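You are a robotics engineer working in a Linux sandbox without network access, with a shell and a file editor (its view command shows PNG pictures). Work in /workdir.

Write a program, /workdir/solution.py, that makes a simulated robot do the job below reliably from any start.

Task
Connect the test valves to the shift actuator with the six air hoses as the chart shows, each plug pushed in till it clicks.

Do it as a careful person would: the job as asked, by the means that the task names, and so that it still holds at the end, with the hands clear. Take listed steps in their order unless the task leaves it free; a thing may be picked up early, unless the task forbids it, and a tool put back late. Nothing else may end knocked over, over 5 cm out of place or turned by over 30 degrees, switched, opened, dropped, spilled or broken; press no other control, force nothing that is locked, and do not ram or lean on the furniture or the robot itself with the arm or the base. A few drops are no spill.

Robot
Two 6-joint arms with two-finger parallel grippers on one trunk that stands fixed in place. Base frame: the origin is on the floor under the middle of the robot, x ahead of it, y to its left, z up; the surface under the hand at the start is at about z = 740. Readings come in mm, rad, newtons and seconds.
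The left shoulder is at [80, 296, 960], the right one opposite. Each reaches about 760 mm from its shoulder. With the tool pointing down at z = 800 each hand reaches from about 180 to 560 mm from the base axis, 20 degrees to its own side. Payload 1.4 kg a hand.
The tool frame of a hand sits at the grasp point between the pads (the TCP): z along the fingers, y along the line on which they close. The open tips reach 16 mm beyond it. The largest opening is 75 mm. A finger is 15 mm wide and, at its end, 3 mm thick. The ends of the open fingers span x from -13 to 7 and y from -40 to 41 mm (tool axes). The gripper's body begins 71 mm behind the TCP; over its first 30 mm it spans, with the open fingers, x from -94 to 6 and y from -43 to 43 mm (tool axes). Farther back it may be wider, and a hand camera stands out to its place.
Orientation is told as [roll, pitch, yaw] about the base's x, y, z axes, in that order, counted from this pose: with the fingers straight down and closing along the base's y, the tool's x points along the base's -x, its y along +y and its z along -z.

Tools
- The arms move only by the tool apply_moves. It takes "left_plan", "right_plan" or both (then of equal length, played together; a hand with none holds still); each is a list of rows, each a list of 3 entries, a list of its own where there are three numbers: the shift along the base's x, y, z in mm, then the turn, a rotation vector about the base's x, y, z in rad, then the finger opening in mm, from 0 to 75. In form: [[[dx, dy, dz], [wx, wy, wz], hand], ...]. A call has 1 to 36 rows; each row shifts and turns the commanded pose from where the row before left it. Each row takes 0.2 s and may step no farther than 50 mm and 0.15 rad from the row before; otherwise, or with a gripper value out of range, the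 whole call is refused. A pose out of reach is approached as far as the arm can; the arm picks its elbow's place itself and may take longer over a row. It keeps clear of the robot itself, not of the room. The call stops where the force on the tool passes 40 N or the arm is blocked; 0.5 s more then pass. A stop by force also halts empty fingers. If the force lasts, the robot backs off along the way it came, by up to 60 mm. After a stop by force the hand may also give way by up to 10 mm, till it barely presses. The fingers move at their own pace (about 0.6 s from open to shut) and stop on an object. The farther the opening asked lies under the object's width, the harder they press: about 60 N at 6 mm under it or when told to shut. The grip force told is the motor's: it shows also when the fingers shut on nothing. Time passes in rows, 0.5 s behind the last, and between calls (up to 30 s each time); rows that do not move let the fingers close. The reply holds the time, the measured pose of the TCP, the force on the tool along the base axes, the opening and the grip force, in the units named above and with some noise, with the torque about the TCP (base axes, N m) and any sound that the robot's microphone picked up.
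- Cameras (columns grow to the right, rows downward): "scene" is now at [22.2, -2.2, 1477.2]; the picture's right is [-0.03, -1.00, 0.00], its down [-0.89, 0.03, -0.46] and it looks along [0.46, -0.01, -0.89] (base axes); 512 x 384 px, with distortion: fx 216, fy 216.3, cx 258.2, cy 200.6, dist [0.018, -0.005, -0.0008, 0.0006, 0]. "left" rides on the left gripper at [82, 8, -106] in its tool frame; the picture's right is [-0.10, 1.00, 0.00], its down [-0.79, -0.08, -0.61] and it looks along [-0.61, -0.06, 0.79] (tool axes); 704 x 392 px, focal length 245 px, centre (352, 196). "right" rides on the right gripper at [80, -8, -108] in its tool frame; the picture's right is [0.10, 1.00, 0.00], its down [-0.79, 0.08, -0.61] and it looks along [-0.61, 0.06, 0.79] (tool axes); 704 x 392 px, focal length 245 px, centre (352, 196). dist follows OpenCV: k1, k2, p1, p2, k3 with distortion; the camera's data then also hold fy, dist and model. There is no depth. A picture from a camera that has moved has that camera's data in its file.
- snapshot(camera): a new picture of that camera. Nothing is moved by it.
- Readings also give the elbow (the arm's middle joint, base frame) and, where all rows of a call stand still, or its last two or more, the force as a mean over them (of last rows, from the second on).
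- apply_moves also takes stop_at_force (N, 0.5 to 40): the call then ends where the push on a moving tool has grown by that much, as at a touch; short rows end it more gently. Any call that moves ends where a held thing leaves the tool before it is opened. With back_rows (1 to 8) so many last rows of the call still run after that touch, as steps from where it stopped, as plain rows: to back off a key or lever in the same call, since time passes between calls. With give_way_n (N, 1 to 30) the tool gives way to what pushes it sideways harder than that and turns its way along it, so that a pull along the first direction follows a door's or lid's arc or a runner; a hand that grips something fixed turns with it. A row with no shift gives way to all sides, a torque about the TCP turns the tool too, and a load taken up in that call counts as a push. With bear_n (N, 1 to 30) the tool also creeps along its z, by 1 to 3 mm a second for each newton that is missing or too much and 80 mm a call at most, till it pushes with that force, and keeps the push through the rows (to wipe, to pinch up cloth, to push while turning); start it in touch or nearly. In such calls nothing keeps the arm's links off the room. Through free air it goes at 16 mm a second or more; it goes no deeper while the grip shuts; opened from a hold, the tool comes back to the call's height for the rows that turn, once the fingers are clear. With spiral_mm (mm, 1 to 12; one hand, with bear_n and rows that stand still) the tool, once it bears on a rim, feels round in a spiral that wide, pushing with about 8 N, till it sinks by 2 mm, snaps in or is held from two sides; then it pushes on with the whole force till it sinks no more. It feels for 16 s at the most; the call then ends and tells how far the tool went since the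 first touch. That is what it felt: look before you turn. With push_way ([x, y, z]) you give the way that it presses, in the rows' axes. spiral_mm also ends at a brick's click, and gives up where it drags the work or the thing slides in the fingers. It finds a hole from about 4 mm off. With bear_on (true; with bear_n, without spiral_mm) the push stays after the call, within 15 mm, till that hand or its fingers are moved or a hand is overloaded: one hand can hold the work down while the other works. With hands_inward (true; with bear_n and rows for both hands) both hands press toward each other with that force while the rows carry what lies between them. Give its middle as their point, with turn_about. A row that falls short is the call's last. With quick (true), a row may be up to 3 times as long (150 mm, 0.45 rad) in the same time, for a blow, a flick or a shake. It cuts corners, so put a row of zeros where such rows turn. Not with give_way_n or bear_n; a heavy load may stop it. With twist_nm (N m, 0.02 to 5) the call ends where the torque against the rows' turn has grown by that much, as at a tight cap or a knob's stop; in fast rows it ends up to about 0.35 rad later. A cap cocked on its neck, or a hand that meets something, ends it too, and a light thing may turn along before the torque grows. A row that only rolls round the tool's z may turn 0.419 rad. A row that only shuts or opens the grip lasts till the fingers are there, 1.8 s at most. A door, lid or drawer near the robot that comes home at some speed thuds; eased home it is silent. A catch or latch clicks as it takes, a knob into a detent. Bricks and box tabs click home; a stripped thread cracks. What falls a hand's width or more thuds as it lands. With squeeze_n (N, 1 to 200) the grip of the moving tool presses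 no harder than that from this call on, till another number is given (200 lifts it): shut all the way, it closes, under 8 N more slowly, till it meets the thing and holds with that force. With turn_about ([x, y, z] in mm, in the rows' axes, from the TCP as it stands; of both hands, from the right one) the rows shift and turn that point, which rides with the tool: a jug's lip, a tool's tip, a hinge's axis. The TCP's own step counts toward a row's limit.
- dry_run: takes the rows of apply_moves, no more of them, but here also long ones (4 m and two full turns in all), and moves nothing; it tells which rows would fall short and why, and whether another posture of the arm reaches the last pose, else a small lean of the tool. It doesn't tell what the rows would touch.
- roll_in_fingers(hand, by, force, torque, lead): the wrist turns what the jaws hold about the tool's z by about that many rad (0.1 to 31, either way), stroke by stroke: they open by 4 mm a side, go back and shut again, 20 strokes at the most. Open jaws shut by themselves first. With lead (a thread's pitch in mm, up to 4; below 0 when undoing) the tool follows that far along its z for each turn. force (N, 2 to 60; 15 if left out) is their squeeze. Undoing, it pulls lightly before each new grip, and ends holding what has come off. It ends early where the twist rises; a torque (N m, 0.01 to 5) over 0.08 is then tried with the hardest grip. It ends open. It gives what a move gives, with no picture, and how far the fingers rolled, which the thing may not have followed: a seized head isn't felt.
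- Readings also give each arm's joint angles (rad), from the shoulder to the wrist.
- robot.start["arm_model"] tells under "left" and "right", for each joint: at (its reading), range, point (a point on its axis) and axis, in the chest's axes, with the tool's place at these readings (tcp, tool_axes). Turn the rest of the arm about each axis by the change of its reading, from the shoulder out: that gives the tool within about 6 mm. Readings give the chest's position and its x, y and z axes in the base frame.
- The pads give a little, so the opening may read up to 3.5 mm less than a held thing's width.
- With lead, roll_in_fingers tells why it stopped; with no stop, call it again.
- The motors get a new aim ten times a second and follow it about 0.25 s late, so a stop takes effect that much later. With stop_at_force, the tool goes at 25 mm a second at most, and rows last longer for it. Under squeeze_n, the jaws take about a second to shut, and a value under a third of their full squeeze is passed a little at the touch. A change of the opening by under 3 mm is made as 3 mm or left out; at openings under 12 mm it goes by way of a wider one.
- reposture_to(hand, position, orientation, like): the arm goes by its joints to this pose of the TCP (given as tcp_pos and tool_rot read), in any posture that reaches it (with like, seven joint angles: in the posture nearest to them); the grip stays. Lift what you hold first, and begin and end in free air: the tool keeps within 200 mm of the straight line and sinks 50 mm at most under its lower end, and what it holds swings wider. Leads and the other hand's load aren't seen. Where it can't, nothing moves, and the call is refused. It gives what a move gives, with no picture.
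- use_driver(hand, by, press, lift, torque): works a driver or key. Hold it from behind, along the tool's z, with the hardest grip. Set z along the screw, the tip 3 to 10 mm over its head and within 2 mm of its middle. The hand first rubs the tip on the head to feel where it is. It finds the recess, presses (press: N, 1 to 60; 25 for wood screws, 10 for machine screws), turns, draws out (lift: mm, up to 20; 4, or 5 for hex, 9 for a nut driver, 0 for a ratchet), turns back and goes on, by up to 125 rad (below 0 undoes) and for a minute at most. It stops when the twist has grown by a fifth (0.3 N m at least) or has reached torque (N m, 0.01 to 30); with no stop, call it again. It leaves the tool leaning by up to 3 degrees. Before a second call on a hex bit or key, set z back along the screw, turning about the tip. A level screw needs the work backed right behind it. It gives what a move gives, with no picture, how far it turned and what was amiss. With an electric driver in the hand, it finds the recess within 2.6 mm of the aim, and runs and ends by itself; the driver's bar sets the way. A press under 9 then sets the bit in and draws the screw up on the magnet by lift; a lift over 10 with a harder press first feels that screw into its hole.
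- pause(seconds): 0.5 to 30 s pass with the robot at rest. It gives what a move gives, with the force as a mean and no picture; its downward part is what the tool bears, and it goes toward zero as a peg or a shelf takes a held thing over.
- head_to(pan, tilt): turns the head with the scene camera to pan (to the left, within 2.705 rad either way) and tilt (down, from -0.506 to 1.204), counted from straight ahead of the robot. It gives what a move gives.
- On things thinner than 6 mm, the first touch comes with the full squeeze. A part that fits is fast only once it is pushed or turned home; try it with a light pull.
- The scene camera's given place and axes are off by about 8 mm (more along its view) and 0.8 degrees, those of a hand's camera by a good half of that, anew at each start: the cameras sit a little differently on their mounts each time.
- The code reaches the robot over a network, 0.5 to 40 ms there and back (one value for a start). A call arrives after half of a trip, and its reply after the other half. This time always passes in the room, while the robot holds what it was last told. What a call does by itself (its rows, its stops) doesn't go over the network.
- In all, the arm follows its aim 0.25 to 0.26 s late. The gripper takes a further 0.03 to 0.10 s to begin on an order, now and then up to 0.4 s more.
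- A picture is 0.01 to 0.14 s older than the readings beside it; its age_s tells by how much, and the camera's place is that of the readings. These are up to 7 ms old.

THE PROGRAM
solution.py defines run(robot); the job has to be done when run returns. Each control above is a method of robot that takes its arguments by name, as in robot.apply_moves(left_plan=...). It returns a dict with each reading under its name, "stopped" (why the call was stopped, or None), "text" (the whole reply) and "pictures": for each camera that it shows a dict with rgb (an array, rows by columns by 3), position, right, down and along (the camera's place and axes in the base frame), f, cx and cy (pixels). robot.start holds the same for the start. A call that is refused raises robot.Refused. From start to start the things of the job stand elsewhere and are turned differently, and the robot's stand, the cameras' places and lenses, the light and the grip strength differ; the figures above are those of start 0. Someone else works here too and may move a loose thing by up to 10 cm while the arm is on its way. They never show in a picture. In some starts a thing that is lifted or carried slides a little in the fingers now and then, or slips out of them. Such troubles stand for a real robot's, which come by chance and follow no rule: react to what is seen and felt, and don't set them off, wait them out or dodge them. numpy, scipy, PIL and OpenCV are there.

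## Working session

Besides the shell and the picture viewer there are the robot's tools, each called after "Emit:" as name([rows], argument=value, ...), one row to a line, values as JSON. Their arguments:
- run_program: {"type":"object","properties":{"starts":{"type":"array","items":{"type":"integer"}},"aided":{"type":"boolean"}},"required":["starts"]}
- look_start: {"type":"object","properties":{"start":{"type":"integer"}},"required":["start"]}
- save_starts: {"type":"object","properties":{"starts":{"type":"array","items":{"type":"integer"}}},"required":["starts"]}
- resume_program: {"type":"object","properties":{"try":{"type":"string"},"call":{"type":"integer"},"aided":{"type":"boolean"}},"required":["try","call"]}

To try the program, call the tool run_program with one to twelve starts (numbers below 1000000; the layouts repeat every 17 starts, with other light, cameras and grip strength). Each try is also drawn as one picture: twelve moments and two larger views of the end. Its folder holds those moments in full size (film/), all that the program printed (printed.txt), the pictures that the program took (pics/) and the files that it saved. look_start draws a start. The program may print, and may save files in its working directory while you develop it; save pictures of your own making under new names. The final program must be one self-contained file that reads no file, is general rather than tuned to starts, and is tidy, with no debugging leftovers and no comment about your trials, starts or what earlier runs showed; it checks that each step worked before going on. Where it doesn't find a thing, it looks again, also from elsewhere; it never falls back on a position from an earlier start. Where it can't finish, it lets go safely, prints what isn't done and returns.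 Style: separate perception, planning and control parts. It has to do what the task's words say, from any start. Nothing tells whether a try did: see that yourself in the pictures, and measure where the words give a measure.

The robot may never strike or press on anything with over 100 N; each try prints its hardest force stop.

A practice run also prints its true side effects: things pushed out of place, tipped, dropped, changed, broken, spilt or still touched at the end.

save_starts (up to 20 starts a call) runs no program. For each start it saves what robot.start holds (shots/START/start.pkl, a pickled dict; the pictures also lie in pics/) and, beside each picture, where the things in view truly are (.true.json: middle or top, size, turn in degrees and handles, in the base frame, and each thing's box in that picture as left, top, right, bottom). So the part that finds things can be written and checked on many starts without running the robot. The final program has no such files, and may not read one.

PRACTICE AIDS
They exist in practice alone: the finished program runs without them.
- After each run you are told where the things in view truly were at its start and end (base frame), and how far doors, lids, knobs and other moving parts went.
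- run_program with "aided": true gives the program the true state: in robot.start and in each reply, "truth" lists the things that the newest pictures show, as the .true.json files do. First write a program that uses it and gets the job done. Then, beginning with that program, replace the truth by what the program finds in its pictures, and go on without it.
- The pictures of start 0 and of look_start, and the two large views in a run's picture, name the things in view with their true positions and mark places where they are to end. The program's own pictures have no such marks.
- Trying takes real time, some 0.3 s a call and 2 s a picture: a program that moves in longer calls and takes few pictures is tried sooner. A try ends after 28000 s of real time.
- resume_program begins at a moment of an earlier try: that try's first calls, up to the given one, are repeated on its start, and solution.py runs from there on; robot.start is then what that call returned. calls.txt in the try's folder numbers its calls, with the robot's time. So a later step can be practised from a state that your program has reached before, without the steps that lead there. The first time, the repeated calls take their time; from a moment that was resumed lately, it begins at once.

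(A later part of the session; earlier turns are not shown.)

```bash
cd /workdir; cat src/g_job.py
```

```text
class Job:
    """The whole task: look, plan one step, do it, and look again.
    `plugged` are the sockets into which a plug has been pushed, `seated` those in which it is taken to be still."""

    STEPS = 32
    CHART_VIEWS = (((-65, 120, 275), 1.1, -0.1), ((-40, 20, 295), 1.1), ((-110, 200, 260), 1.15, -0.3),
                   ((-90, 90, 250), 1.1, -0.1))

    def __init__(self, robot):
        self.robot, tracker = robot, FaceTracker()
        self.hands = {hand: Hand(robot, hand, tracker) for hand in HANDS}
        self.chart, self.seated, self.plugged = {}, set(), set()

    def _find_rig(self):
        """Finds the two blocks with the scene camera, if need be with the hands aside and the head turned."""
        rig = find_rig(Picture(self.robot.start["pictures"]["scene"]))
        if rig is None:
            for hand in self.hands.values():
                hand.go_to((300, 450, TABLE_Z + 260), 0)
        for pan in (0.0, 0.4, -0.4):
            if rig is None:
                self.robot.head_to(pan=pan, tilt=1.05)
                rig = find_rig(Picture(self.robot.snapshot(camera="scene")["pictures"]["scene"]))
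        if rig is None:
            raise Halted("the valves and the actuator don't show")
        return rig

    def _read_chart(self):
        """Reads the chart from one place after the other till two readings agree."""
        readings = []
        for view in self.CHART_VIEWS:
            for hand in reversed(self.hands.values()):
                hand.go_to(*view)
                chart = read_chart(hand.look(fix=False).picture)
                hand.go_to(*Hand.HIGH)
                if chart and chart in readings:
                    return chart
                readings.append(chart)
        raise Halted("the chart can't be read")

    def prepare(self):
        rig = self._find_rig()
        for hand in self.hands.values():
            hand.refer_to(rig)
        self.hands["right"].go_to(*Hand.HIGH)
        for hand in self.hands.values():
            hand.calibrate()
        self.chart = self._read_chart()

    def _sights(self, lookout):
        for hand in self.hands.values():
            with suppress(Halted):
                hand.go_to(*lookout)
        return [hand.look() for hand in self.hands.values()]

    def _sightings(self, sight):
        """The plugs in one picture that are not known to be home."""
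        standing = [sighting for colour, sockets in self.chart.items() for socket in set(sockets) - self.seated
                    if (sighting := sight.in_socket(colour, socket))]
        eye = sight.camera[:3, 3]
        seats = [plug[:3, 3] for plug in (*map(seated_at, self.seated), *(sighting.plug for sighting in standing))]
        shadows = [lying_at(eye + (seat - eye) * (eye[2] - PLUG_RADIUS) / (eye[2] - seat[2]), 0) for seat in seats]
        return standing + [sighting for colour, sockets in self.chart.items() if set(sockets) - self.seated
                           for sighting in sight.find_lying(colour)
                           if all(apart(sighting.plug, shadow) > 15 for shadow in shadows)]

    def _loose_plugs(self):
        """The plugs that are not home yet, with their hoses, looked for from one place after the other till all show."""
        rear, high = self._sights(Hand.REAR), self._sights(Hand.HIGH)
        overview, sightings = Overview(rear + high), []
        for sights in chain([high, rear], map(self._sights, (Hand.NEAR, Hand.ASIDE, Hand.LOW))):
            sightings = distinct(sightings + [sighting for sight in sights for sighting in self._sightings(sight)])
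            loose = [sighting for colour, sockets in self.chart.items()
                     for sighting in [s for s in sightings if s.colour == colour][:len(set(sockets) - self.seated)]]
            note("loose", [(s.colour, s.plug[:2, 3].round().astype(int).tolist(), round(heading_of(s.plug) * 57.3), round(float(s.score), 2), s.cover or s.socket) for s in sightings])  #dev
            if sum(sighting.score > 0.4 for sighting in loose) + len(self.seated) == len(SOCKETS):
                break
        loose = [replace(sighting, trail=overview.trail(sighting)) for sighting in loose]
        for colour, sockets in self.chart.items():
            shown = [s.plug for s in loose if s.colour == colour] + [seated_at(y) for y in sockets if y in self.seated]
            if len(shown) < 2 and not self.plugged.issuperset(sockets):
                loose += filter(None, [overview.hidden_plug(colour, shown)])
                note("hidden", colour, loose[-1].colour, loose[-1].plug[:2, 3])  #dev
        return loose

    def _flush(self, sight):
        """The sockets in which the right plug is seen to sit flush."""
        seen = [sight.in_socket(colour, socket) for colour, sockets in self.chart.items() for socket in sockets]
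        note("home", [s and (int(s.socket), round(float(s.score), 2), int(s.plug[0, 3] - SEATED_X)) for s in seen])  #dev
        return {sighting.socket for sighting in filter(None, seen) if sighting.plug[0, 3] > SEATED_X - 3}

    def _seen_home(self):
        """The sockets that are seen to be done, from afar or else from close by."""
        home = set().union(*map(self._flush, self._sights(Hand.LOW)))
        for aside, socket in product((0, 40), sorted(self.seated)):
            if socket not in home:
                hand = self.hands[HANDS[socket < 0]]
                with suppress(Halted):
                    self._make_room(hand, [seated_at(socket)])
                    hand.go_to((-95, abs(socket) + aside, 110), 0.4)
                    home |= self._flush(hand.look())
        return home

    def _make_room(self, hand, places):
        """Takes the idle hand out of the way where the working one comes over to its side."""
        idle = next(other for other in self.hands.values() if other is not hand)
        if min(abs(idle.tool[1, 3]) - SIDE[idle.hand] * place[1, 3] for place in places) < 270:
            idle.go_to(*Hand.ASIDE)

    def _do(self, step, hand):
        self._make_room(hand, [step.sighting.plug if step.hold is None else step.hold, step.target])
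        if step.hold is not None:
            return hand.pull(step.sighting.colour, step.grasp, step.hold, step.target)
        hand.pick(step.sighting, step.grasp, step.misses)
        if step.socket is None:
            return hand.lay_down(step.target, step.over_mate)
        if step.sighting.socket is None:
            hand.bring_before(step.target, step.over_mate)
        hand.plug_in(step.target)

    def _try(self, step):
        """Does one step. Tells whether the plug was taken, and whether it got where it should."""
        hand = self.hands[step.hand]
        note("STEP", step.hand, step.sighting.colour, step.sighting.plug[:2, 3], step.socket, step.target[:2, 3], tuple(step.grasp), "" if step.hold is None else f"PULL {step.hold[:2, 3]}")  #dev
        LOG.append(("step", step.hand, step.sighting.colour, step.sighting.plug, step.socket, step.target))  #dev
        hand.clicks, hand.gripped = 0, None
        try:
            self._do(step, hand)
            done = True
        except Halted as trouble:
            note("TROUBLE", trouble)  #dev
            done = step.socket is not None and hand.clicks > 0
            hand.give_up(step.refuge)
        with suppress(Halted):
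            hand.go_to(*Hand.REAR)
        return done or hand.gripped is not None, done

    def work(self):
        planner = Planner(self.chart, self.hands)
        for _ in range(self.STEPS):
            if len(self.seated) == len(SOCKETS):
                self.seated = self._seen_home()
            if len(self.seated) == len(SOCKETS):
                return
            step = planner.next_step(self._loose_plugs(), self.seated)
            if step is None:
                break
            taken, done = self._try(step)
            planner.record(step, taken, done)
            if done and step.socket is not None:
                self.seated.add(step.socket)
                self.plugged.add(step.socket)
        self.seated = self._seen_home()

    def finish(self):
        """Takes the hands clear and tells what is left to do."""
        for hand in self.hands.values() if self.chart else ():
            with suppress(Halted):
                hand.go_to(*Hand.HIGH)
                hand.look()  #dev
        names = {y: f"valve {number}" for number, y in VALVES.items()} | {y: name for name, y in PORTS.items()}
        left_over = [name for y, name in names.items() if y not in self.seated]
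        print("Not seen to be connected: " + ", ".join(left_over) if left_over else "All six hoses are connected.")


def run(robot):
    job = Job(robot)
    try:
        job.prepare()
        job.work()
    except Halted as trouble:
        print("Stopped:", trouble)
    finally:  #dev
        dump(robot)  #dev
    job.finish()
    dump(robot)  #dev
```

```bash
cd /workdir; cat src/f_hand.py
```

```text
class Hand(Arm):
    """An arm that handles plugs. `held` is the pose of the plug in its fingers, in the tool frame."""

    REAR, HIGH, NEAR = ((-250, 240, 270), 0.0), ((-210, 270, 265), 0.15), ((-130, 160, 225), 0.05)
    ASIDE, LOW = ((-170, 450, 245), 0.1), ((-150, 160, 150), 0.45)
    # For each try at a socket: how far beside and above the hole the tip is aimed, and the least tilt that is believed.
    TRIES = (((0, 0), 0.1), ((0, 0.6), 0.08), ((0, -1.0), 0.05), ((1.1, 0.5), 0.05), ((-1.1, 0.5), 0.0), ((0, 1.8), 0.0))

    def __init__(self, robot, hand, tracker):
        super().__init__(robot, hand, tracker)
        self.colour, self.held, self.gripped = None, None, None
        self.tilts, self.least_tilt = [], 0.0

    @property
    def plug(self):
        return self.tool @ self.held

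    def go_to(self, point, pitch, yaw=0.0):
        """Goes to a pose that is given as for the left hand."""
        tool = tool_at(np.multiply(point, (1, SIDE[self.hand], 1)), pitch, yaw * SIDE[self.hand])
        if apart(self.tool, tool) > 25:
            self.move(tool, pace=48)

    def calibrate(self):
        """Looks at the socket faces from several sides to learn where the hand truly is,
        and at the fingers, also with the bare table behind them, to learn how its camera sits."""
        pictures = []
        for view in (((-115, 190, 190), 0.15), ((-65, 250, 130), 0.6, -0.3), ((-65, 120, 120), 0.6, 0.1),
                     self.LOW, ((-90, 200, 150), 0.4, -0.2)):
            self.go_to(*view)
            pictures.append(self.look().picture)
            if len(self.calibration.views) >= 3:
                break
        self.go_to(*self.REAR)
        mount = find_mount(self.hand, [*pictures, self.look(fix=False).picture])
        if mount is not None:
            self.calibration.rough_mount = mount
        self.look()
        if len(self.calibration.views) < 2:
            raise Halted("the sockets don't show")

    def _find_again(self, sighting, grasp, misses):
        """The plug as seen from close above it, and the clutter round it."""
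        above = grasp._replace(pitch=min(grasp.pitch, 0.25)).tool(sighting.plug)
        views = (shifted(above, y=SIDE[self.hand] * aside, z=77) for aside in (0, 40, 80))
        self.move(next(filter(self.reaches, views), grasp.tool(sighting.plug, 55)), pace=48)
        sight = self.look()
        if sighting.socket is None:
            seen = sight.find_lying(sighting.colour, sighting.plug[:3, 3])
        else:
            seen = filter(None, [sight.in_socket(sighting.colour, sighting.socket)])
        nearest = min(seen, key=lambda other: apart(other.plug, sighting.plug), default=None)
        if nearest is None or apart(nearest.plug, sighting.plug) > 25:
            if misses < 2:
                raise Halted("the plug is no longer where it was")
            nearest = sighting
        clutter = sight.clutter(sighting.colour, nearest.plug) & (sighting.socket is None)
        note("hover", float(nearest.score), "cover", nearest.cover, landings(clutter)[:3], flank(clutter), step_between(sighting.plug, nearest.plug) * DEG, self.error(sighting.colour, nearest.plug))  #dev
        return nearest, clutter

    def _aim_at_plug(self, sighting, grasp):
        """The plug as seen from right before the fingers, which tells its height beside them best."""
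        if sighting.cover or not grasp.pitch:
            return sighting.plug
        score, plug, _ = self.look(fix=self.fix is not None).close_up(sighting.colour, sighting.plug, (8, 9), (0.1, 4, 4))
        note("near", float(score), step_between(sighting.plug, plug) * DEG, self.error(sighting.colour, plug), "tool", step_between(grasp.tool(plug, 26), self.tool) * DEG)  #dev
        return shifted(sighting.plug, *step_between(sighting.plug, plug)[:3]) if score > 0.45 else sighting.plug

    def _part_hoses(self, plug, grasp, along, across):
        """Brings the shut fingers down at an offset from the plug, then over its axis, and pushes hoses off by opening."""
        opening, self.opening = self.opening, 0
        landing, over = (plug @ pose(point=(along, y, 0)) for y in (across, 0))
        self.move(grasp.tool(landing, 60), pace=20)
        self.move(grasp.tool(landing, 19), *[grasp.tool(over, 19)] * bool(across), pace=10)
        self.grip(opening)

    def _descend(self, plug, grasp, along):
        """Takes the open fingers down `along` mm ahead of their place on the plug, and slides them there."""
        grip, landing = grasp.tool(plug), plug @ pose(point=(along, 0, 0))
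        self.move(grasp.tool(landing, 14), grasp.tool(landing), *[grip] * bool(along), pace=8)
        if self.tool[2, 3] > grip[2, 3] + 1.5 or apart(self.tool, grip) > 4:
            self.move(grip, free=False)
        note("down", along, step_between(np.eye(4), inverse(grip) @ self.tool) * DEG)  #dev
        if self.tool[2, 3] > grip[2, 3] + 5:
            raise Halted("something is in the fingers' way")

    def _poise(self, sighting, grasp, misses):
        """Brings the open fingers right before a plug. Returns its pose, how far ahead of their place on it
        they have to come down, and the side against which another hose lies."""
        sighting, clutter = self._find_again(sighting, grasp, misses)
        along = 0
        if offsets := landings(clutter):
            along, across = offsets[misses % len(offsets)]
            self._part_hoses(sighting.plug, grasp, along, across)
        else:
            self.move(grasp.tool(sighting.plug, 55), grasp.tool(sighting.plug, 26), pace=20)
        return self._aim_at_plug(sighting, grasp), along, 0 if sighting.cover else flank(clutter)

    def _draw_aside(self, plug, grasp, along, across):
        """Nips the plug above a hose that lies against it, and moves it off that hose. Returns its new pose."""
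        moved = plug @ pose(point=(0, across, 0))
        self._descend(shifted(plug, z=3), grasp, along)
        self.grip(12)
        self.move(grasp.tool(shifted(moved, z=3)), pace=6)
        self.grip(grasp.opening)
        self.move(grasp.tool(moved, 45), pace=15)
        return moved

    def pick(self, sighting, grasp, misses):
        """Takes a plug up. After misses the fingers come down at other places in turn."""
        self.opening = grasp.opening
        plug, along, side = self._poise(sighting, grasp, misses)
        if side:
            moved = self._draw_aside(plug, grasp, along, -11 * side)
            plug, along, _ = self._poise(replace(sighting, plug=moved), grasp, misses)
        self._descend(plug, grasp, along)
        self.grip(0)
        note("width", self.width)  #dev
        if not 13 < self.width < 16.5:
            raise Halted("the fingers did not close on the plug alone")
        self.colour, self.tilts, self.least_tilt = sighting.colour, [], self.TRIES[0][1]
        self.held = self.gripped = self._centred(inverse(self.tool) @ plug)
        if along < 0:
            self.move(self._holding(self.plug @ pose(point=(-25, 0, 3))), pace=12, free=False)

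    def pull(self, colour, grasp, hold, target):
        """Takes a hose where it lies bare, with the fingertips on the table, and draws it to `target`."""
        self.opening = grasp.opening
        self.move(grasp.tool(hold, 120), grasp.tool(hold, 55), pace=48)
        hold = self.look().hose_at(colour, hold)
        if hold is None:
            raise Halted("the hose is no longer where it was")
        self.move(grasp.tool(hold, 15), grasp.tool(hold, -5), pace=10, free=False)
        self.grip(0)
        note("hose", self.width, self.tool[2, 3] - 16, self.force)  #dev
        if not 0.5 < self.width < 9:
            raise Halted("the fingers did not close on the hose")
        self.move(grasp.tool(hold, 15), grasp.tool(target, 15), grasp.tool(target, 2), pace=15, free=False)
        self.let_go()

    @staticmethod
    def _centred(held):
        """The pose that closed fingers give a plug: midway between them and square to their faces."""
        axis = unit(held[:3, 0] * [1, 0, 1])
        across = np.array([0, np.sign(held[1, 1]), 0])
        return pose(np.array([axis, across, np.cross(axis, across)]).T, held[:3, 3] * [1, 0, 1])

    def _watch(self, learn=True):
        """Looks how the plug sits in the fingers and returns where its tip is. A tilt is believed
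        if the last pictures agree on it."""
        sight, expected, spread = self.look(learn), self.tool @ self.gripped, (2, 4, 0.8)
        self.tilts.append(sight.close_up(self.colour, expected, (6, 16), spread, np.arange(-0.16, 0.41, 0.08))[2])
        tilt = np.median(self.tilts[-5:])
        score, plug, _ = sight.close_up(self.colour, expected, (6, 16), spread, [tilt * (abs(tilt) > self.least_tilt)])
        note("held", float(score), "tip", carry(plug, [31, 0, 0]), "axis", plug[1:3, 0] * 57.3, "grip", (inverse(plug) @ self.tool)[:3, 3], self.error(self.colour, plug), "F", self.force, self.width, self.clicks, "free", np.array([self.tilts[-1], tilt]) * 57.3)  #dev
        if self.width < 13 or score < 0.4:
            raise Halted("the plug has slipped in the fingers")
        self.held = inverse(self.tool) @ plug
        return carry(plug, [PLUG_TIP, 0, 0])

    def _depth(self, seat, learn=False):
        """How deep the stem seems to be in the socket."""
        tip = self._watch(learn)
        return tip[0] if math.dist(tip[1:], seat[1:3, 3]) < 4 else min(tip[0], 0)

    def _holding(self, plug):
        """The tool pose that gives the held plug this pose, rolled as the fingers have it."""
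        axis = self.held[:3, 0]
        across = unit([0, np.sign(self.held[1, 1]), 0] - axis * axis[1] * np.sign(self.held[1, 1]))
        return plug @ inverse(pose(np.array([axis, across, np.cross(axis, across)]).T, self.held[:3, 3]))

    def _carry(self, end, over_mate=False):
        """Brings the plug to a pose from above. It goes low, so that its hose lifts no other one,
        but high over the other end of its own hose, which else would loop."""
        start, height = self.plug, 170 if over_mate else 66
        step = step_between(start, end)
        way = [nudged(start, share * step) for share in (0, 0.45, 0.9)]
        for plug, z in zip(way, (height, height, min(height, 110))):
            plug[:3, 3] = min(plug[0, 3], -65), plug[1, 3], z
        self.move(*map(self._holding, [*way, end]), pace=28)

    def lay_down(self, spot, over_mate=False):
        self._carry(shifted(spot, z=12), over_mate)
        self.move(self._holding(shifted(spot, z=2)), pace=8, free=False)
        self.let_go()

    def let_go(self):
        """Opens just enough to clear the plug, and wider on the way up, lest it stay wedged across the fingers."""
        self.held, back = None, -10 if self.tool[0, 3] > -100 else 0
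        self.grip(28)
        self.move(shifted(self.tool, x=back, z=25), pace=25)
        self.opening = 45
        self.move(shifted(self.tool, x=back, z=35), pace=25)

    def give_up(self, refuge):
        """Frees the hand. A plug that is still held outside a socket is laid down: at `refuge`, if that is near."""
        with suppress(Halted):
            if self.held is not None and self.width > 10 and not self.clicks and self.plug[0, 3] < -PLUG_TIP:
                x, y = self.plug[:2, 3]
                near = refuge is not None and apart(self.plug, refuge) < 170
                return self.lay_down(refuge if near else lying_at((min(x, -58), y), heading_of(self.plug)))
        with suppress(Halted):
            self.let_go()

    def bring_before(self, seat, over_mate):
        self._carry(shifted(seat, x=-STEM - 16, z=8), over_mate)

    def _enter(self, seat, offset):
        """Leads the tip along the camera's line of sight to the hole, where an error in depth does no harm,
        and pushes lightly. Returns how deep the stem seems to be in."""
        touching = shifted(seat, -STEM, *offset)
        hole = carry(touching, [PLUG_TIP, 0, 0])
        sight = unit(hole - (self._holding(touching) @ self.calibration.mount)[:3, 3])
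        for _ in range(3):
            self.approach(self._holding(shifted(touching, *(-4.5 * sight))), sight)
            miss = np.cross(hole - self._watch(), sight)
            if np.linalg.norm(miss) < 1.3 and abs(self.plug[2, 0]) < 0.06:
                break
        self.move(*(self._holding(shifted(touching, *way)) for way in (sight, 1.5 * sight + [3, 0, 0])), pace=2, free=False)
        note("touch", offset, miss, carry(self.plug, [31, 0, 0]))  #dev
        self.press(self._holding(shifted(seat, -3)), hole, (3, 6, 8, 8))
        return self._depth(seat)

    def _push_home(self, seat, depth):
        """Pushes firmly and eases off again, with the plug level, then with its tail raised and lowered,
        till it clicks or turns out not to be in the hole."""
        hole = carry(seat, [PLUG_TIP - STEM, 0, 0])
        for tilt in (0.0, 0.04, -0.04):
            goal = shifted(seat, max(-2, depth + 4 - STEM))
            tool = self._holding(goal @ pose(turn([0, tilt, 0]), (0, 0, tilt * (PLUG_TIP - STEM))))
            with suppress(Halted):
                self.press(tool, hole, (12, 16, 19, 22, 24, 26, 26, 22, 18, 14, 10, 5, 0))
            note("pushed", tilt, self.force, self.clicks)  #dev
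            if self.clicks or (depth := self._depth(seat)) < 4.5:
                break

    def _draw_out(self, seat):
        self.press(self._holding(shifted(seat, -STEM - 6)), carry(seat, [PLUG_TIP - STEM, 0, 0]), (0, -3, -6, -6, -3, 0))
        self.move(self._holding(shifted(seat, -STEM - 10)), pace=4)

    def plug_in(self, seat):
        """Brings the held plug home, from before its socket or from part way in, and lets go. Every other try ends
        with a firm push even if the stem doesn't seem to be in. A plug that can't be drawn out again is home."""
        depth = self._depth(seat, learn=True)
        for number, (offset, self.least_tilt) in enumerate(self.TRIES):
            if depth < 2.5:
                depth = self._enter(seat, offset)
            if not self.clicks and (depth >= 2.5 or number % 2):
                self._push_home(seat, depth)
                if not self.clicks:
                    self._draw_out(seat)
                    depth = self._depth(seat, learn=True)
            if depth > 9 and not self.clicks:
                self._push_home(seat, depth)
            if depth > 9 or self.clicks:
                return self.let_go()
        raise Halted("the plug did not go in")

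    def error(self, colour, plug):  #dev
        true = true_plugs(self.truth, colour)  #dev
        return step_between(min(true, key=lambda t: apart(t, plug)), plug) * DEG if true else None  #dev
```

```bash
cd /workdir; cat src/e_arm.py
```

```text
# ======================================================================================
# Control
# ======================================================================================

class Linkage:
    """Forward and inverse kinematics of one arm."""

    JOINTS = [0, 1, 3, 4, 5, 6]

    def __init__(self, model, chest):
        self.rest, self.limits, points, axes = (np.array(model[key], float)[self.JOINTS]
                                                for key in ("at", "range", "point", "axis"))
        self.twists = np.zeros((len(self.JOINTS), 4, 4))
        for twist, point, axis in zip(self.twists, carry(chest, points), axes):
            twist[:3, :3] = np.cross(np.eye(3), chest[:3, :3] @ unit(axis))
            twist[:3, 3] = -twist[:3, :3] @ point
        self.tool = chest @ pose(Rotation.from_matrix(np.array(model["tool_axes"]).T).as_matrix(), model["tcp"])

    def _links(self, joints):
        """How each link has moved from where it is at the resting readings."""
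        angles = (joints - self.rest)[:, None, None]
        turns = np.eye(4) + np.sin(angles) * self.twists + (1 - np.cos(angles)) * self.twists @ self.twists
        return np.array(list(accumulate(turns, np.matmul)))

    def forward(self, joints):
        return self._links(joints)[-1] @ self.tool

    def jacobian(self, joints):
        links = self._links(joints)
        twists = links @ self.twists @ np.linalg.inv(links)
        return np.hstack([(twists @ links[-1] @ self.tool)[:, :3, 3], twists[:, [2, 0, 1], [1, 2, 0]]]).T

    def solve(self, tool, start):
        """The joints near `start` that give this tool pose, or None."""
        joints, weights = np.array(start, float), np.repeat([0.004, 1.0], 3)
        for _ in range(40):
            error = step_between(self.forward(joints), tool) * weights
            if np.abs(error).max() < 2e-5:
                return joints
            slopes = self.jacobian(joints) * weights[:, None]
            change = np.linalg.solve(slopes.T @ slopes + 1e-5 * np.eye(6), slopes.T @ error)
            joints += change / max(1.0, np.abs(change).max() / 0.35)
        return None

    def room(self, joints):
        """How far the joints are from the nearest end of their ranges."""
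        return np.min([joints - self.limits[:, 0], self.limits[:, 1] - joints])

    def within(self, joints):
        return np.clip(joints, self.limits[:, 0] + 0.06, self.limits[:, 1] - 0.06)


class Calibration:
    """Learns from fixes on the socket faces where a hand's camera truly is at given joint readings."""

    SPREAD = np.r_[[0.035] * 6, 15, 15, 3, 0.03, [1.0] * 3, [0.008] * 3]
    SCATTER = np.diag(np.repeat([0.8, 0.003], 3) ** 2)

    def __init__(self, linkage, rig, mount):
        self.linkage, self.rough_rig, self.rough_mount = linkage, rig, mount
        self.views, self.rest = [], np.zeros(6)
        self._use(np.zeros(16))

    def _use(self, values):
        self.values, self.offsets = values, values[:6]
        self.base = inverse(nudged(self.rough_rig, np.r_[values[6:9], 0, 0, values[9]]))
        self.mount = nudged(self.rough_mount, values[10:])

    def _modelled(self, joints):
        return self.base @ self.linkage.forward(joints + self.offsets)

    def tool(self, joints):
        return nudged(self._modelled(joints), self.rest)

    def joints_for(self, tool, near):
        joints = self.linkage.solve(inverse(self.base) @ nudged(tool, -self.rest), near + self.offsets)
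        return None if joints is None else joints - self.offsets

    def learn(self, joints, fix):
        """Refits the model, with this fix in the place of older ones from nearly the same posture."""
        scatter = np.linalg.inv(fix.information + np.diag(np.repeat([30.0, 0.2], 3) ** -2)) + self.SCATTER
        self.views = [view for view in self.views if np.abs(view[0] - joints).max() > 0.15][-15:]
        self.views.append((joints, fix.camera, np.linalg.cholesky(np.linalg.inv(scatter)).T))

        def misfit(values):
            self._use(values)
            return np.concatenate([weight @ step_between(self._modelled(at) @ self.mount, camera)
                                   for at, camera, weight in self.views])

        self._use(robust_fit(misfit, self.values, self.SPREAD, 3.0, np.zeros(16), 4)[0])

    def follow(self, joints, fix):
        """Takes up what the model leaves over at this posture."""
        self.rest = step_between(self._modelled(joints), fix.camera @ inverse(self.mount))


class Halted(Exception):
    """A move was stopped before its end or could not be planned."""


class Arm:
    """One arm with its gripper and camera. Tool poses are true ones, in the rig's frame once that is known."""

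    STIFFNESS = np.array([80, 80, 80, 10, 10, 10]) * 1e3
    FRICTION = np.array([7, 21, 14, 16, 10.5, 8.5]) * 1e-3

    def __init__(self, robot, hand, tracker):
        start = robot.start
        self.robot, self.hand, self.tracker = robot, hand, tracker
        self.linkage = Linkage(start["arm_model"][hand], pose(np.array(start["chest axes"]).T, start["chest position"]))
        self.refer_to(np.eye(4))
        self.aim = self._read(start)
        self.opening, self.leaning, self.clicks, self.fix = 75.0, np.zeros(6), 0, None

    def refer_to(self, rig):
        self.calibration = Calibration(self.linkage, rig, nominal_mount(self.hand))

    @property
    def tool(self):
        return self.calibration.tool(self.joints)

    def _read(self, reply):
        axes = Rotation.from_euler("xyz", reply[self.hand + "_tool_rot"]).as_matrix() @ TOOL_DOWN
        reading = pose(axes, reply[self.hand + "_tcp_pos"])
        joints = np.array(reply[self.hand + "_joint angles"])[Linkage.JOINTS]
        exact = self.linkage.solve(reading, joints)
        self.joints = joints if exact is None else exact
        self.width = reply[self.hand + "_gripper_width"]
        self.force = np.array(reply[self.hand + "_ft_force"])
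        return reading

    def _send(self, aims):
        """Leads the commanded pose through these poses, one row each."""
        rows = []
        for aim in aims:
            step = step_between(self.aim, aim)
            count = int(max(np.linalg.norm(step[:3]) / 49, np.linalg.norm(step[3:]) / 0.148)) + 1
            rows += [[(step[:3] / count).tolist(), (step[3:] / count).tolist(), float(self.opening)]] * count
            self.aim = aim
        for first in range(0, len(rows), 36):
            try:
                reply = self.robot.apply_moves(**{self.hand + "_plan": rows[first:first + 36]})
            except self.robot.Refused as refusal:
                raise Halted(str(refusal)) from refusal
            reading = self._read(reply)
            self.clicks += "snap" in reply["text"]
            LOG.append(("go", self.hand, self.aim, self.joints, reply))  #dev
            if reply["stopped"]:
                self.aim, self.leaning = reading, np.zeros(6)
                raise Halted(reply["stopped"])

    def reaches(self, tool, bend=0.6):
        """Whether the arm gets to this pose with room in its joints, its elbow bent this much,
        and the hand and its camera clear of the robot's body."""
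        point, camera = carry(inverse(self.calibration.base) @ tool, [(0, 0, 0), self.calibration.mount[:3, 3]])
        if point[0] < 240 or camera[0] < 200 and camera[2] < 877:
            return False
        joints = self.calibration.joints_for(tool, self.linkage.rest)
        return joints is not None and self.linkage.room(joints) > 0.08 and joints[2] > bend

    def _joints_for(self, tool):
        joints = self.calibration.joints_for(tool, self.joints)
        if joints is None:
            raise Halted("a pose is out of reach")
        return self.linkage.within(joints)

    def _aim_at(self, joints, before):
        """The joint aims that bring the joints from `before` to these readings against their friction."""
        self.leaning = np.clip(self.leaning + (joints - before) / 0.0015, -1, 1)
        return joints + self.leaning * self.FRICTION

    def _travel(self, way, free):
        """Leads the joints through these readings. After a free move, the commanded pose is reckoned anew
        from where they came to rest, which takes up any load."""
        way = np.array([self.joints, *way])
        aims = [self._aim_at(joints, before) for before, joints in zip(way, way[1:])]
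        self._send([self.linkage.forward(aim) for aim in aims + aims[-1:]])
        if free:
            lag = aims[-1] - self.joints
            steady = (self.leaning * np.diff(way[-6:], axis=0) > 0).all(0)
            LOG.append(("land", self.hand, way[-1], self.joints, way[0], steady, self.leaning, lag))  #dev
            lag = np.clip(lag + 0.6 * steady * (self.leaning * self.FRICTION - lag), -1.2 * self.FRICTION, 1.2 * self.FRICTION)
            self.leaning = np.clip(lag / self.FRICTION, -1, 1)
            self.aim = self.linkage.forward(self.joints + lag)

    def move(self, *tools, pace=40.0, free=True):
        """Goes straight from pose to pose, `pace` mm a row, easing out. `free` tells that nothing is to be touched."""
        way, start = [self.joints], self.tool
        for tool in tools:
            step = step_between(start, tool)
            length = max(np.linalg.norm(step[:3]), 300 * np.linalg.norm(step[3:]), 0.1)
            left, stride = [0.0], 1.5 if tool is tools[-1] else pace
            while left[0] + stride < length:
                left, stride = [left[0] + stride, *left], min(2.4 * stride, pace)
            for distance in left:
                joints = self.calibration.joints_for(nudged(start, (1 - distance / length) * step), way[-1])
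                if joints is not None:
                    way.append(self.linkage.within(joints))
            start = tool
        if joints is None:
            raise Halted("a pose is out of reach")
        self._travel(way[1:], free)

    def approach(self, tool, direction):
        """Comes to a pose by a short run-up in which every joint moves, so that its friction is known."""
        goal = self._joints_for(tool)
        run = goal - self._joints_for(shifted(tool, *(-6 * direction)))
        run = np.copysign(np.maximum(np.abs(run), 0.5 * self.FRICTION), run)
        self._travel([goal - share * run for share in (1, 1, 0.7, 0.45, 0.25, 0.1, 0)], True)
        note("approach", step_between(self.tool, tool)[:3], (goal - self.joints) * 1e3)  #dev

    def press(self, tool, at, forces):
        """Aims so far beyond this pose that the point `at` pushes along x with one force after the other."""
        joints = self._joints_for(tool)
        wrench = np.r_[1, 0, 0, np.cross(at - tool[:3, 3], [1, 0, 0])]
        give = self.linkage.jacobian(joints + self.calibration.offsets).T @ wrench / self.STIFFNESS
        aim = self._aim_at(joints, self.joints)
        self._send([self.linkage.forward(self.linkage.within(aim + force * give)) for force in forces])

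    def grip(self, opening):
        self.opening = opening
        self._send([self.aim] * 3)

    def look(self, learn=True, fix=True):
        """Takes a picture, and sets the arm's own pose right by the socket faces where they show."""
        reply = self.robot.snapshot(camera=self.hand)
        picture, calibration = Picture(reply["pictures"][self.hand]), self.calibration
        expected = self.tool @ calibration.mount
        self.fix = fix = self.tracker.locate(picture, expected, len(calibration.views) >= 3) if fix else None
        if fix:
            if learn:
                calibration.learn(self.joints, fix)
            calibration.follow(self.joints, fix)
        LOG.append(("snap", self.hand, reply, self.joints, expected, fix, self.tool @ calibration.mount, calibration.mount))  #dev
        self.truth = reply.get("truth")  #dev
        note("look", len(LOG), fix and (fix.marks, step_between(expected, fix.camera) * DEG))  #dev
        return PlugSight(picture, self.tool @ calibration.mount)
```

```bash
cd /workdir; sed -n 1,260p src/d_plan.py
```

```text
# ======================================================================================
# Planning
# ======================================================================================

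HOSE_LENGTH = 410.0
PUSHING_PITCH = 0.55


def ramp(value, low, high):
    return min(max((value - low) / (high - low), 0.0), 1.0)


class Grasp(NamedTuple):
    """How the fingers take a plug: raised by `pitch`, and turned from its axis by `skew`, which closing takes out."""
    pitch: float
    skew: float = 0.0
    backward: bool = False

    @property
    def opening(self):
        return 25 + 16 * abs(self.skew)

    def tool(self, plug, back=0.0):
        """The tool pose on the plug, or `back` mm before it."""
        grip = tool_at((-2 - 12 * np.tan(self.pitch), 0, 12), self.pitch) @ pose(point=(0, 0, -back))
        return plug @ pose(turn([0, 0, self.skew + np.pi * self.backward])) @ grip


PUSHING_GRASPS = [Grasp(PUSHING_PITCH, skew) for skew in (0, 0.25, -0.25)]
HOSE_GRASPS = [Grasp(0.0), Grasp(0.0, backward=True)]
CARRYING_GRASPS = [Grasp(PUSHING_PITCH), Grasp(0.3), *HOSE_GRASPS]
CARRYING_GRASPS += [Grasp(pitch, skew) for skew in (0.25, -0.25, 0.5, -0.5) for pitch in (0.3, 0.0)]
# Points in the fingers and between them; y is in halves of their outer width.
FINGER_HULL = np.array([(x, y, 16 - up) for up in range(0, 90, 6) for x in np.linspace(-13 - 0.69 * up, 7, 5)
                        for y in np.linspace(-1, 1, 5)])


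def landings(clutter):
    """Offsets in a plug's frame at which shut fingers can come down past the hoses round it, the best first;
    none where open fingers have room."""
    x, y = PLUG_AROUND[..., 0], PLUG_AROUND[..., 1]

    def blocked(along, across, half_width):
        return clutter[(np.abs(x - along - 2) < 14) & (np.abs(y - across) < half_width)].mean()

    if blocked(0, 0, 19) < 0.02:
        return []
    offsets = [(along, across) for along in (0, 12, -12, 22, -22, 33, -33) for across in (0, 11, -11)]
    return sorted(offsets, key=lambda at: 300 * blocked(*at, 7) + 100 * blocked(at[0], 0, 8) + abs(at[0]) + abs(at[1]))


def flank(clutter):
    """The side of a plug, 1 for its left or -1, against which another hose lies; 0 if there is none."""
    x, y = PLUG_AROUND[..., 0], PLUG_AROUND[..., 1]
    left, right = (clutter[(np.abs(x - 2) < 16) & (np.abs(y - 11 * side) < 5)].mean() for side in (1, -1))
    return np.sign(left - right) * (abs(left - right) > 0.08)


class Place(NamedTuple):
    """Where a plug is, seen from above. A hose is a pair of places."""
    x: float
    y: float
    heading: float = 0.0
    seated: bool = False

    @property
    def frame(self):
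        return lying_at(self, self.heading)

    def gap(self, other):
        return math.dist(self[:2], other[:2])


class Move(NamedTuple):
    hose: int
    end: int
    place: Place


# Places for laying a plug aside: close before the faces, inside the bows of fitted hoses, or behind these bows.
REAR_PLACES = [Place(-175, y) for y in range(-360, 361, 60)]
SPARE_PLACES = [Place(-58, y) for y in range(-410, 411, 20)] + REAR_PLACES


@cache
def obstacles(grasp, place):
    """The sockets whose plugs would be in the way of fingers at this place, or None if the rig itself is."""
    x, y, z = carry(grasp.tool(place.frame), FINGER_HULL * [1, grasp.opening / 2 + 5, 1]).T
    if ((x > 0) & (np.abs(y) < 275) & (z < 72) | (x > -10) & (np.abs(y) < RIG_HALF_WIDTH) & (z < 11)).any():
        return None
    near = y[(x > SEATED_X - 18) & (np.abs(z - SOCKET_Z) < 10)]
    return {socket for socket in SOCKETS if (np.abs(near - socket) < 12).any()}


@cache
def course(hose):
    """Points on the table along which a hose lies: a bow between its plugs that takes up its length."""
    share = np.linspace(0, 1, 46)[:, None]
    weights = np.hstack([(1 - share) ** 3, 3 * share * (1 - share) ** 2, 3 * share ** 2 * (1 - share), share ** 3])
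    tails = -np.array([(np.cos(end.heading), np.sin(end.heading)) for end in hose])
    roots = np.array([end[:2] for end in hose]) + 19 * tails
    inward = (roots[::-1] - roots) * 0.25 * ramp(math.dist(*roots), 100, 300)
    bows = weights @ np.array([[roots[0], *(roots + inward + bulge * tails), roots[1]] for bulge in range(20, 300, 14)])
    return bows[np.abs(np.linalg.norm(np.diff(bows, axis=1), axis=2).sum(1) - HOSE_LENGTH).argmin()]


@cache
def covering(hose, place):
    """From 0 to 1, how likely the hose and a plug at this place lie on one another."""
    return ramp(np.linalg.norm(course(hose) - place[:2], axis=1).min(), 40, 15)


@cache
def crowding(hose, place):
    """From 0 to 1, how much a hose's plugs, and its ends that stand off their sockets, hinder fingers at this place."""
    gaps = [end.gap(place) for end in hose]
    gaps += [np.linalg.norm(part - place[:2], axis=1).min()
             for end, part in zip(hose, (course(hose)[:7], course(hose)[-7:])) if end.seated]
    return ramp(min(gaps), 38, 18)


@cache
def crossings(*pair):
    """For each crossing of two hoses, the share of the way along the one and along the other."""
    one, other = (course(hose)[::3] @ [1, 1j] for hose in pair)

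    def straddled(path, points):
        return np.diff((np.diff(path).conj()[:, None] * (points - path[:-1, None])).imag > 0)

    return ((np.argwhere(straddled(one, other) & straddled(other, one).T) + 0.5) / (len(one) - 1)).tolist()


@cache
def encloses(hose, place):
    """Whether a place lies inside the bow of a fitted hose."""
    return cv2.pointPolygonTest(np.float32(course(hose)), (min(place.x, -45.0), place.y), False) > 0


def loose_ends(hose):
    return 2 - hose[0].seated - hose[1].seated


def passes(start, place, other):
    return (start.y - other.y) * (place.y - other.y) < 0


class Load(NamedTuple):
    """One hose lies on another, at these shares of the way along each."""
    lower: int
    upper: int
    along_lower: float
    along_upper: float

    def distance(self, move):
        return abs((self.along_lower if self.lower == move.hose else self.along_upper) - move.end)


class Layout(NamedTuple):
    """All hoses, their loads, and for each covered plug (hose, end, the hose on it, how likely that is)."""
    hoses: tuple
    covers: frozenset
    loads: frozenset

    @property
    def seats(self):
        return {end.y for hose in self.hoses for end in hose if end.seated}

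    def ends(self, move):
        """Where the plug of a move is, where it comes to lie as its springy hose turns it, and where its mate is."""
        start, mate, place = self.hoses[move.hose][move.end], self.hoses[move.hose][1 - move.end], move.place
        heading = math.copysign(0.3 * round(3 * ramp(abs(place.y - mate.y), 70, 330)), place.y - mate.y)
        return start, place if place.seated else Place(place.x, place.y, heading), mate

    def _others(self, move):
        return [(number, hose) for number, hose in enumerate(self.hoses) if number != move.hose]

    def _hindrance(self, move, place, mate):
        """How hard it is to get the fingers round the plug of a move at this place."""
        return sum(crowding(hose, place) for _, hose in self._others(move)) + ramp(place.gap(mate), 45, 25)

    def _own_loads(self, move):
        """The loads on and of the hose of a move, from its plug on."""
        return sorted((load for load in self.loads if move.hose in load[:2]), key=lambda load: load.distance(move))

    def _drag(self, move, start, place, mate):
        """How much a move drags or lassoes the loose hoses that cross its own, and how it hooks round fitted ones."""
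        drag, hooks, travel = 0.0, 0.0, start.gap(place)
        for rank, load in enumerate(self._own_loads(move)):
            upper, weight = self.hoses[load.upper], 1 - load.distance(move)
            if load.upper == move.hose:
                drag += 0.1 * loose_ends(self.hoses[load.lower]) * ramp(travel, 50, 250)
                continue
            drag += 2 * ramp(weight, 0.2, 0.5) * (not place.seated) + 3 * passes(start, place, mate)
            if loose_ends(upper):
                drag += (4 * loose_ends(upper) - 2) * ramp(weight * (travel + 40), 20, 110)
                drag += 8 * (rank == 0 and any(passes(start, place, end) for end in upper if not end.seated))
            else:
                hooked = encloses(upper, start) != encloses(upper, place)
                hooks += 0.06 * weight + hooked * (0.1 + 0.8 * ramp(place.gap(mate), 260, 340))
        return drag, hooks

    def _trouble(self, move):
        start, place, mate = self.ends(move)
        span, (trouble, snags) = place.gap(mate), self._drag(move, start, place, mate)
        snags += self._hindrance(move, start, mate) + sum(cover[3] for cover in self.covers if cover[:2] == move[:2])
        trouble += 3.3 * snags / (1 + 0.5 * snags)
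        if not place.seated:
            trouble += 1 + 3 * self._hindrance(move, place, mate) + sum(covering(hose, place) for _, hose in self._others(move))
            trouble += 10 * ramp(span, 330, 380) + 10 * ramp(start.gap(place), 45, 25)
            trouble += ramp(place.x, -60, -170) * (0.3 + 3 * ramp(abs(place.y - mate.y), 220, 100))
        if passes(start, place, mate):
            trouble += 0.4 if mate.seated else 3
        if not mate.seated:
            trouble += ramp(span, 120, 400) + ramp(span, 60, 30)
        return trouble

    def after(self, move):
        """The trouble that a move makes, and the layout that follows. The hose is lifted up to the first one that
        lies on it, comes to lie on the others, and turns or draws its other plug along."""
        number, (start, place, mate) = move.hose, self.ends(move)
        side = math.copysign(1, mate.y - place.y)
        if not mate.seated and place.gap(mate) > 220:
            mate = Place(-100, place.y + 355 * side, 1.3 * side) if place.gap(mate) > 370 else Place(*mate[:2], 0.8 * side)
        hose = (mate, place) if move.end else (place, mate)
        covers = {cover for cover in self.covers if cover[2] != number and cover[:2] != move[:2]}
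        loads = set(self.loads)
        if start.gap(place) > 120:
            loads.difference_update(takewhile(lambda load: load.upper == number, self._own_loads(move)))
        for other, ends in self._others(move):
            lasting = sum(load[:2] in ((number, other), (other, number)) for load in loads)
            spots = sorted(crossings(hose, ends), reverse=not move.end)
            loads.update(Load(other, number, below, above) for above, below in spots[lasting:])
            covers.update((other, end, number, covering(hose, plug))
                          for end, plug in enumerate(ends) if not plug.seated and covering(hose, plug))
        hoses = self.hoses[:number] + (hose,) + self.hoses[number + 1:]
        return self._trouble(move), Layout(hoses, frozenset(covers), frozenset(l for l in loads if loose_ends(hoses[l.lower])))


@dataclass
class Step:
    """One plug is taken up and brought to `target`: into a socket, or else to a better place on the table.
    Should it not get there, it is laid down at `refuge`. Where there is a `hold`, the plug is drawn along
    by its hose, and that point of the hose is what goes to `target`."""
    sighting: Sighting
    hand: str
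    grasp: Grasp
    target: np.ndarray
    refuge: np.ndarray | None = None
    socket: float | None = None
    over_mate: bool = False
    misses: int = 0
    hold: np.ndarray | None = None


class Reach:
    """Tells which hand can make a move, and how."""

    def __init__(self, arms):
```

```bash
cd /workdir; sed -n 260,490p src/d_plan.py
```

```text
    def __init__(self, arms):
        self.arms, self.failures = arms, Counter()

    @cache
    def _gets_to(self, hand, grasp, place):
        return all(self.arms[hand].reaches(grasp.tool(place.frame, back)) for back in (0, 55))

    def takes(self, hand, grasp, place, seats):
        blocking = obstacles(grasp, place)
        return blocking is not None and blocking.isdisjoint(seats) and self._gets_to(hand, grasp, place)

    @cache
    def roll(self, hand, socket):
        """How far this hand has to lean over to push a plug into the socket, or None if it can't."""
        rolls = (-SIDE[hand] * roll for roll in (0.0, 0.15, 0.3))
        return next((roll for roll in rolls
                     if self.arms[hand].reaches(Grasp(PUSHING_PITCH).tool(seated_at(socket, roll)), 0.95)), None)

    def _ways(self, hand, start, place, seats):
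        """The grasps with which this hand can make a move, the usual ones first, and how awkward each is."""
        if not place.seated:
            for grasp in CARRYING_GRASPS:
                if self.takes(hand, grasp, start, seats) and self.takes(hand, grasp._replace(skew=0.0), place, seats):
                    yield abs(grasp.skew), grasp
        elif (roll := self.roll(hand, place.y)) is not None:
            for grasp in PUSHING_GRASPS:
                if self.takes(hand, grasp, start, seats):
                    yield 2 * abs(grasp.skew) + 1.5 * abs(roll) + 0.6 * self.failures[hand, place.y], grasp

    def way(self, start, place, seats):
        """How awkward a move is for the better hand, that hand, and its grasp, which is None if neither can do it."""
        ways = []
        for hand in HANDS:
            cost, grasp = next(self._ways(hand, start, place, seats), (20.0, None))
            ways.append((cost + 0.002 * max(0, -SIDE[hand] * start.y, -SIDE[hand] * place.y), hand, grasp))
        return min(ways)

    def pull(self, sighting, holds, place, mate, seats):
        """The step that draws a plug toward a place by the first of these points of its trail that serves, or None."""
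        points, way = sighting.trail.points @ [1, 1j], complex(*place[:2]) - complex(*sighting.plug[:2, 3])
        for at in holds:
            here, along = points[at], points[at - 6] - points[at + 6]
            there = complex(*place[:2]) + (at + 18) * way / abs(way)
            hold, swing = Place(here.real, here.imag, np.angle(along)), np.clip(np.angle(-way / along), -1, 1)
            for share, turning in product((1, 0.75, 0.5), (swing, 0)):
                end = here + share * (there - here)
                goal = Place(end.real, end.imag, hold.heading + turning)
                if mate.seated and goal.gap(mate) > HOSE_LENGTH - at - 10:
                    continue
                for hand, grasp in product(HANDS[::1 if hold.y > 0 else -1], HOSE_GRASPS):
                    if self.takes(hand, grasp, hold, seats) and self.takes(hand, grasp, goal, seats):
                        return Step(sighting, hand, grasp, goal.frame, hold=hold.frame)
        return None


class Planner:
    """Finds an order in which upper hoses go first and no fitted hose comes to cover a loose plug,
    with few plugs laid aside on the way."""

    ROUNDS = 600

    def __init__(self, chart, arms):
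        self.chart, self.reach, self.chance = chart, Reach(arms), random.Random(0)
        self.plan, self.move, self.misses, self.laid = [], None, Counter(), Counter()
        self.stuck, self.pulls = {}, {}

    def _effort(self, layout, move):
        start, place, _ = layout.ends(move)
        if start.seated:
            return np.inf
        if (start, move.place) in self.pulls:
            return 1.0
        again = 0 if place.seated else 0.7 * self.laid[move[:2]]
        return again + self.stuck.get(start, 0) + self.reach.way(start, place, layout.seats)[0]

    def _cost(self, layout, plan, limit, known):
        """The trouble that a whole plan makes; counting ends once it passes `limit`."""
        cost = 0.4 * (self.misses[plan[0][:2]] > 0)
        for move in plan:
            if (layout, move) not in known:
                trouble, result = layout.after(move)
                known[layout, move] = trouble + self._effort(layout, move), result
            trouble, layout = known[layout, move]
            cost += trouble
            if cost > limit:
                break
        return cost

    def _varied(self, plan):
        """The plan with one move put elsewhere, a plug laid aside more, less or differently, or two ends swapped."""
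        plan, choose, kind = list(plan), self.chance.choice, self.chance.random()
        index = choose(range(len(plan)))
        move = plan[index]
        if kind < 0.35:
            plan.insert(choose(range(len(plan))), plan.pop(index))
        elif kind < 0.45:
            own = [other for other in plan if other.hose == move.hose]
            plan = [other for other in plan if other.hose != move.hose]
            if kind < 0.4 and len({other.end for other in own}) == 2:
                own = [other._replace(end=1 - other.end) for other in own if other.place.seated]
                self.chance.shuffle(own)
            index = choose((index, choose(range(len(plan) + 1))))
            plan[index:index] = own
        elif move.place.seated:
            plan.insert(choose(range(index + 1)), move._replace(place=choose(SPARE_PLACES)))
        else:
            plan[index:index + 1] = [move._replace(place=choose(SPARE_PLACES))] * (kind < 0.8)
        return plan

    def _improved(self, layout, plan, known):
        """The cheapest plan that is met with while this one is varied, at first freely, then more and more strictly."""
        best = cost, plan = self._cost(layout, plan, np.inf, known), plan
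        for slack in np.geomspace(0.8, 0.05, self.ROUNDS * len(plan)):
            trial, limit = self._varied(plan), cost + slack * self.chance.expovariate(1)
            if (trial_cost := self._cost(layout, trial, limit, known)) < limit:
                cost, plan = trial_cost, trial
                best = min(best, (cost, plan))
        return best

    def _survey(self, loose, seated):
        """The layout, the sighting for each loose (hose, end), and the moves that bring these straight to sockets."""
        hoses, sightings, moves, colours = [], {}, [], list(self.chart)
        for number, (colour, sockets) in enumerate(self.chart.items()):
            own = sorted((sighting for sighting in loose if sighting.colour == colour), key=lambda s: -s.plug[1, 3])
            free = [y for y in sockets if y not in seated]
            if len(own) == 1:
                free.sort(key=lambda y: abs(y - own[0].plug[1, 3]))
            places = {y: Place(SEATED_X, y, 0, True) for y in sockets}
            for y, sighting in zip(free, own):
                moves.append(Move(number, sockets.index(y), places[y]))
                sightings[moves[-1][:2]] = sighting
                places[y] = Place(*sighting.plug[:2, 3].round().tolist(), round(heading_of(sighting.plug), 2))
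            places.update({y: Place(-250, places[sum(sockets) - y].y + math.copysign(80, y)) for y in free[len(own):]})
            hoses.append(tuple(places.values()))
        covers = {(*end, colours.index(sighting.cover), 1.0) for end, sighting in sightings.items() if sighting.cover}
        return Layout(tuple(hoses), frozenset(covers), frozenset(self._loads(sightings))), sightings, moves

    def _loads(self, sightings):
        def along(hose, point):
            gaps = {end: np.linalg.norm(sighting.trail.points - point, axis=1)
                    for (number, end), sighting in sightings.items() if number == hose}
            shares = [(gap.argmin(), abs(end - gap.argmin() / HOSE_LENGTH)) for end, gap in gaps.items() if gap.min() < 10]
            return min(shares, default=(0, 0.5))[1]

        for (lower, end), sighting in sightings.items():
            for at, colour in sighting.trail.loads:
                if at < HOSE_LENGTH / (1.9 if (lower, 1 - end) in sightings else 1):
                    upper = list(self.chart).index(colour)
                    yield Load(lower, upper, abs(end - at / HOSE_LENGTH), along(upper, sighting.trail.points[int(at)]))

    @staticmethod
    def _holds(layout, trail, skipped):
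        """The points of a trail at which its hose may be taken: first those behind the bows of the fitted hoses,
        of these the ones with room for the fingers, and of these the ones nearest to the plug."""
        def rank(at):
            spot = Place(*(trail.points[at].round() + [12, 0]))
            return any(encloses(hose, spot) for hose in layout.hoses if not loose_ends(hose)), -(min(trail.room[at], 18) // 9)

        holds = sorted((at for at in range(20, min(len(trail.room) - 6, 260), 8) if trail.room[at]), key=rank)
        return holds[skipped:] + holds[:skipped]

    def _find_stuck(self, layout, sightings):
        """Notes the plugs that are hidden, boxed in or missed again and again, and how they can be drawn out."""
        self.stuck, self.pulls = {}, {}
        for (number, end), sighting in sightings.items():
            start, mate, misses = layout.hoses[number][end], layout.hoses[number][1 - end], self.misses[number, end]
            boxed = not any(self.reach.takes(*way, start, layout.seats) for way in product(HANDS, CARRYING_GRASPS))
            if boxed or not sighting.score or misses % 3 == 2:
                self.stuck[start], holds = 10.0, self._holds(layout, sighting.trail, 2 * misses)
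                self.pulls.update({(start, place): pull for place in REAR_PLACES if 60 < start.gap(place) < 300
                                   and (pull := self.reach.pull(sighting, holds, place, mate, layout.seats))})
                note("stuck", sighting.colour, start, "boxed" * boxed, len(self.pulls))  #dev

    def _refuge(self, layout, move, hand):
        """The best place near its socket for a plug that doesn't go in."""
        fitted = layout.after(move)[1]
        spares = sorted((move._replace(place=place) for place in SPARE_PLACES),
                        key=lambda spare: fitted.after(spare)[0] + abs(spare.place.y - move.place.y) / 60)
        places = (fitted.ends(spare)[1] for spare in spares)
        return next((place.frame for place in places if self.reach.takes(hand, Grasp(PUSHING_PITCH), place, layout.seats)), None)

    def _step(self, layout, move, sighting):
        start, place, mate = layout.ends(move)
        _, hand, grasp = self.reach.way(start, place, layout.seats)
        if (start, move.place) in self.pulls or not (grasp and sighting.score):
            return self.pulls.get((start, move.place))
        step = Step(sighting, hand, grasp, place.frame, over_mate=passes(start, place, mate), misses=self.misses[move[:2]])
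        if place.seated:
            step.socket, step.refuge = place.y, self._refuge(layout, move, hand)
            step.target = seated_at(place.y, self.reach.roll(hand, place.y))
        return step

    def _finishing(self, sighting):
        """The step that pushes home a plug which stands in its socket."""
        socket, self.move = sighting.socket, None
        hand = min(HANDS, key=lambda hand: (self.reach.roll(hand, socket) is None, -SIDE[hand] * socket))
        return Step(sighting, hand, Grasp(PUSHING_PITCH), seated_at(socket, self.reach.roll(hand, socket) or 0), socket=socket)

    def next_step(self, loose, seated):
        """The first step of the best plan for these plugs that are not home yet, or None if there is none."""
        for sighting in loose:
            if sighting.socket is not None:
                return self._finishing(sighting)
        layout, sightings, direct = self._survey(loose, seated)
        if not direct:
            return None
        self._find_stuck(layout, sightings)
        direct.sort(key=lambda move: abs(move.place.y - layout.hoses[move.hose][move.end].y))
        kept = [move if move[:2] in sightings else move._replace(end=1 - move.end) for move in self.plan]
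        fits, known = {move.place for move in kept if move.place.seated} == {move.place for move in direct}, {}
        cost, self.plan = min(self._improved(layout, plan, known) for plan in ([kept] if fits else [direct] * 2) + [direct])
        note("plan", float(cost), " ".join(f"{list(self.chart)[n][0].upper()}{'lr'[e]}{'' if p.seated else '~' if p.x > -100 else '_'}{p.y:.0f}" for n, e, p in self.plan), "|", " ".join(f"{list(self.chart)[l][0]}<{list(self.chart)[u][0]}{s:.1f}/{t:.1f}" for l, u, s, t in sorted(layout.loads)))  #dev
        for self.move in self.plan:
            if step := self._step(layout, self.move, sightings[self.move[:2]]):
                return step
        return None

    def record(self, step, taken, done):
        """Notes whether the plug of the last step was taken, and whether it got where it should."""
        if self.move:
            self.misses[self.move[:2]] = 0 if taken else self.misses[self.move[:2]] + 1
            self.laid[self.move[:2]] += done
        if done:
            self.plan = [move for move in self.plan
                         if move is not self.move and not (move.place.seated and move.place.y == step.socket)]
        elif taken:
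            self.reach.failures[step.hand, step.socket] += 1
```

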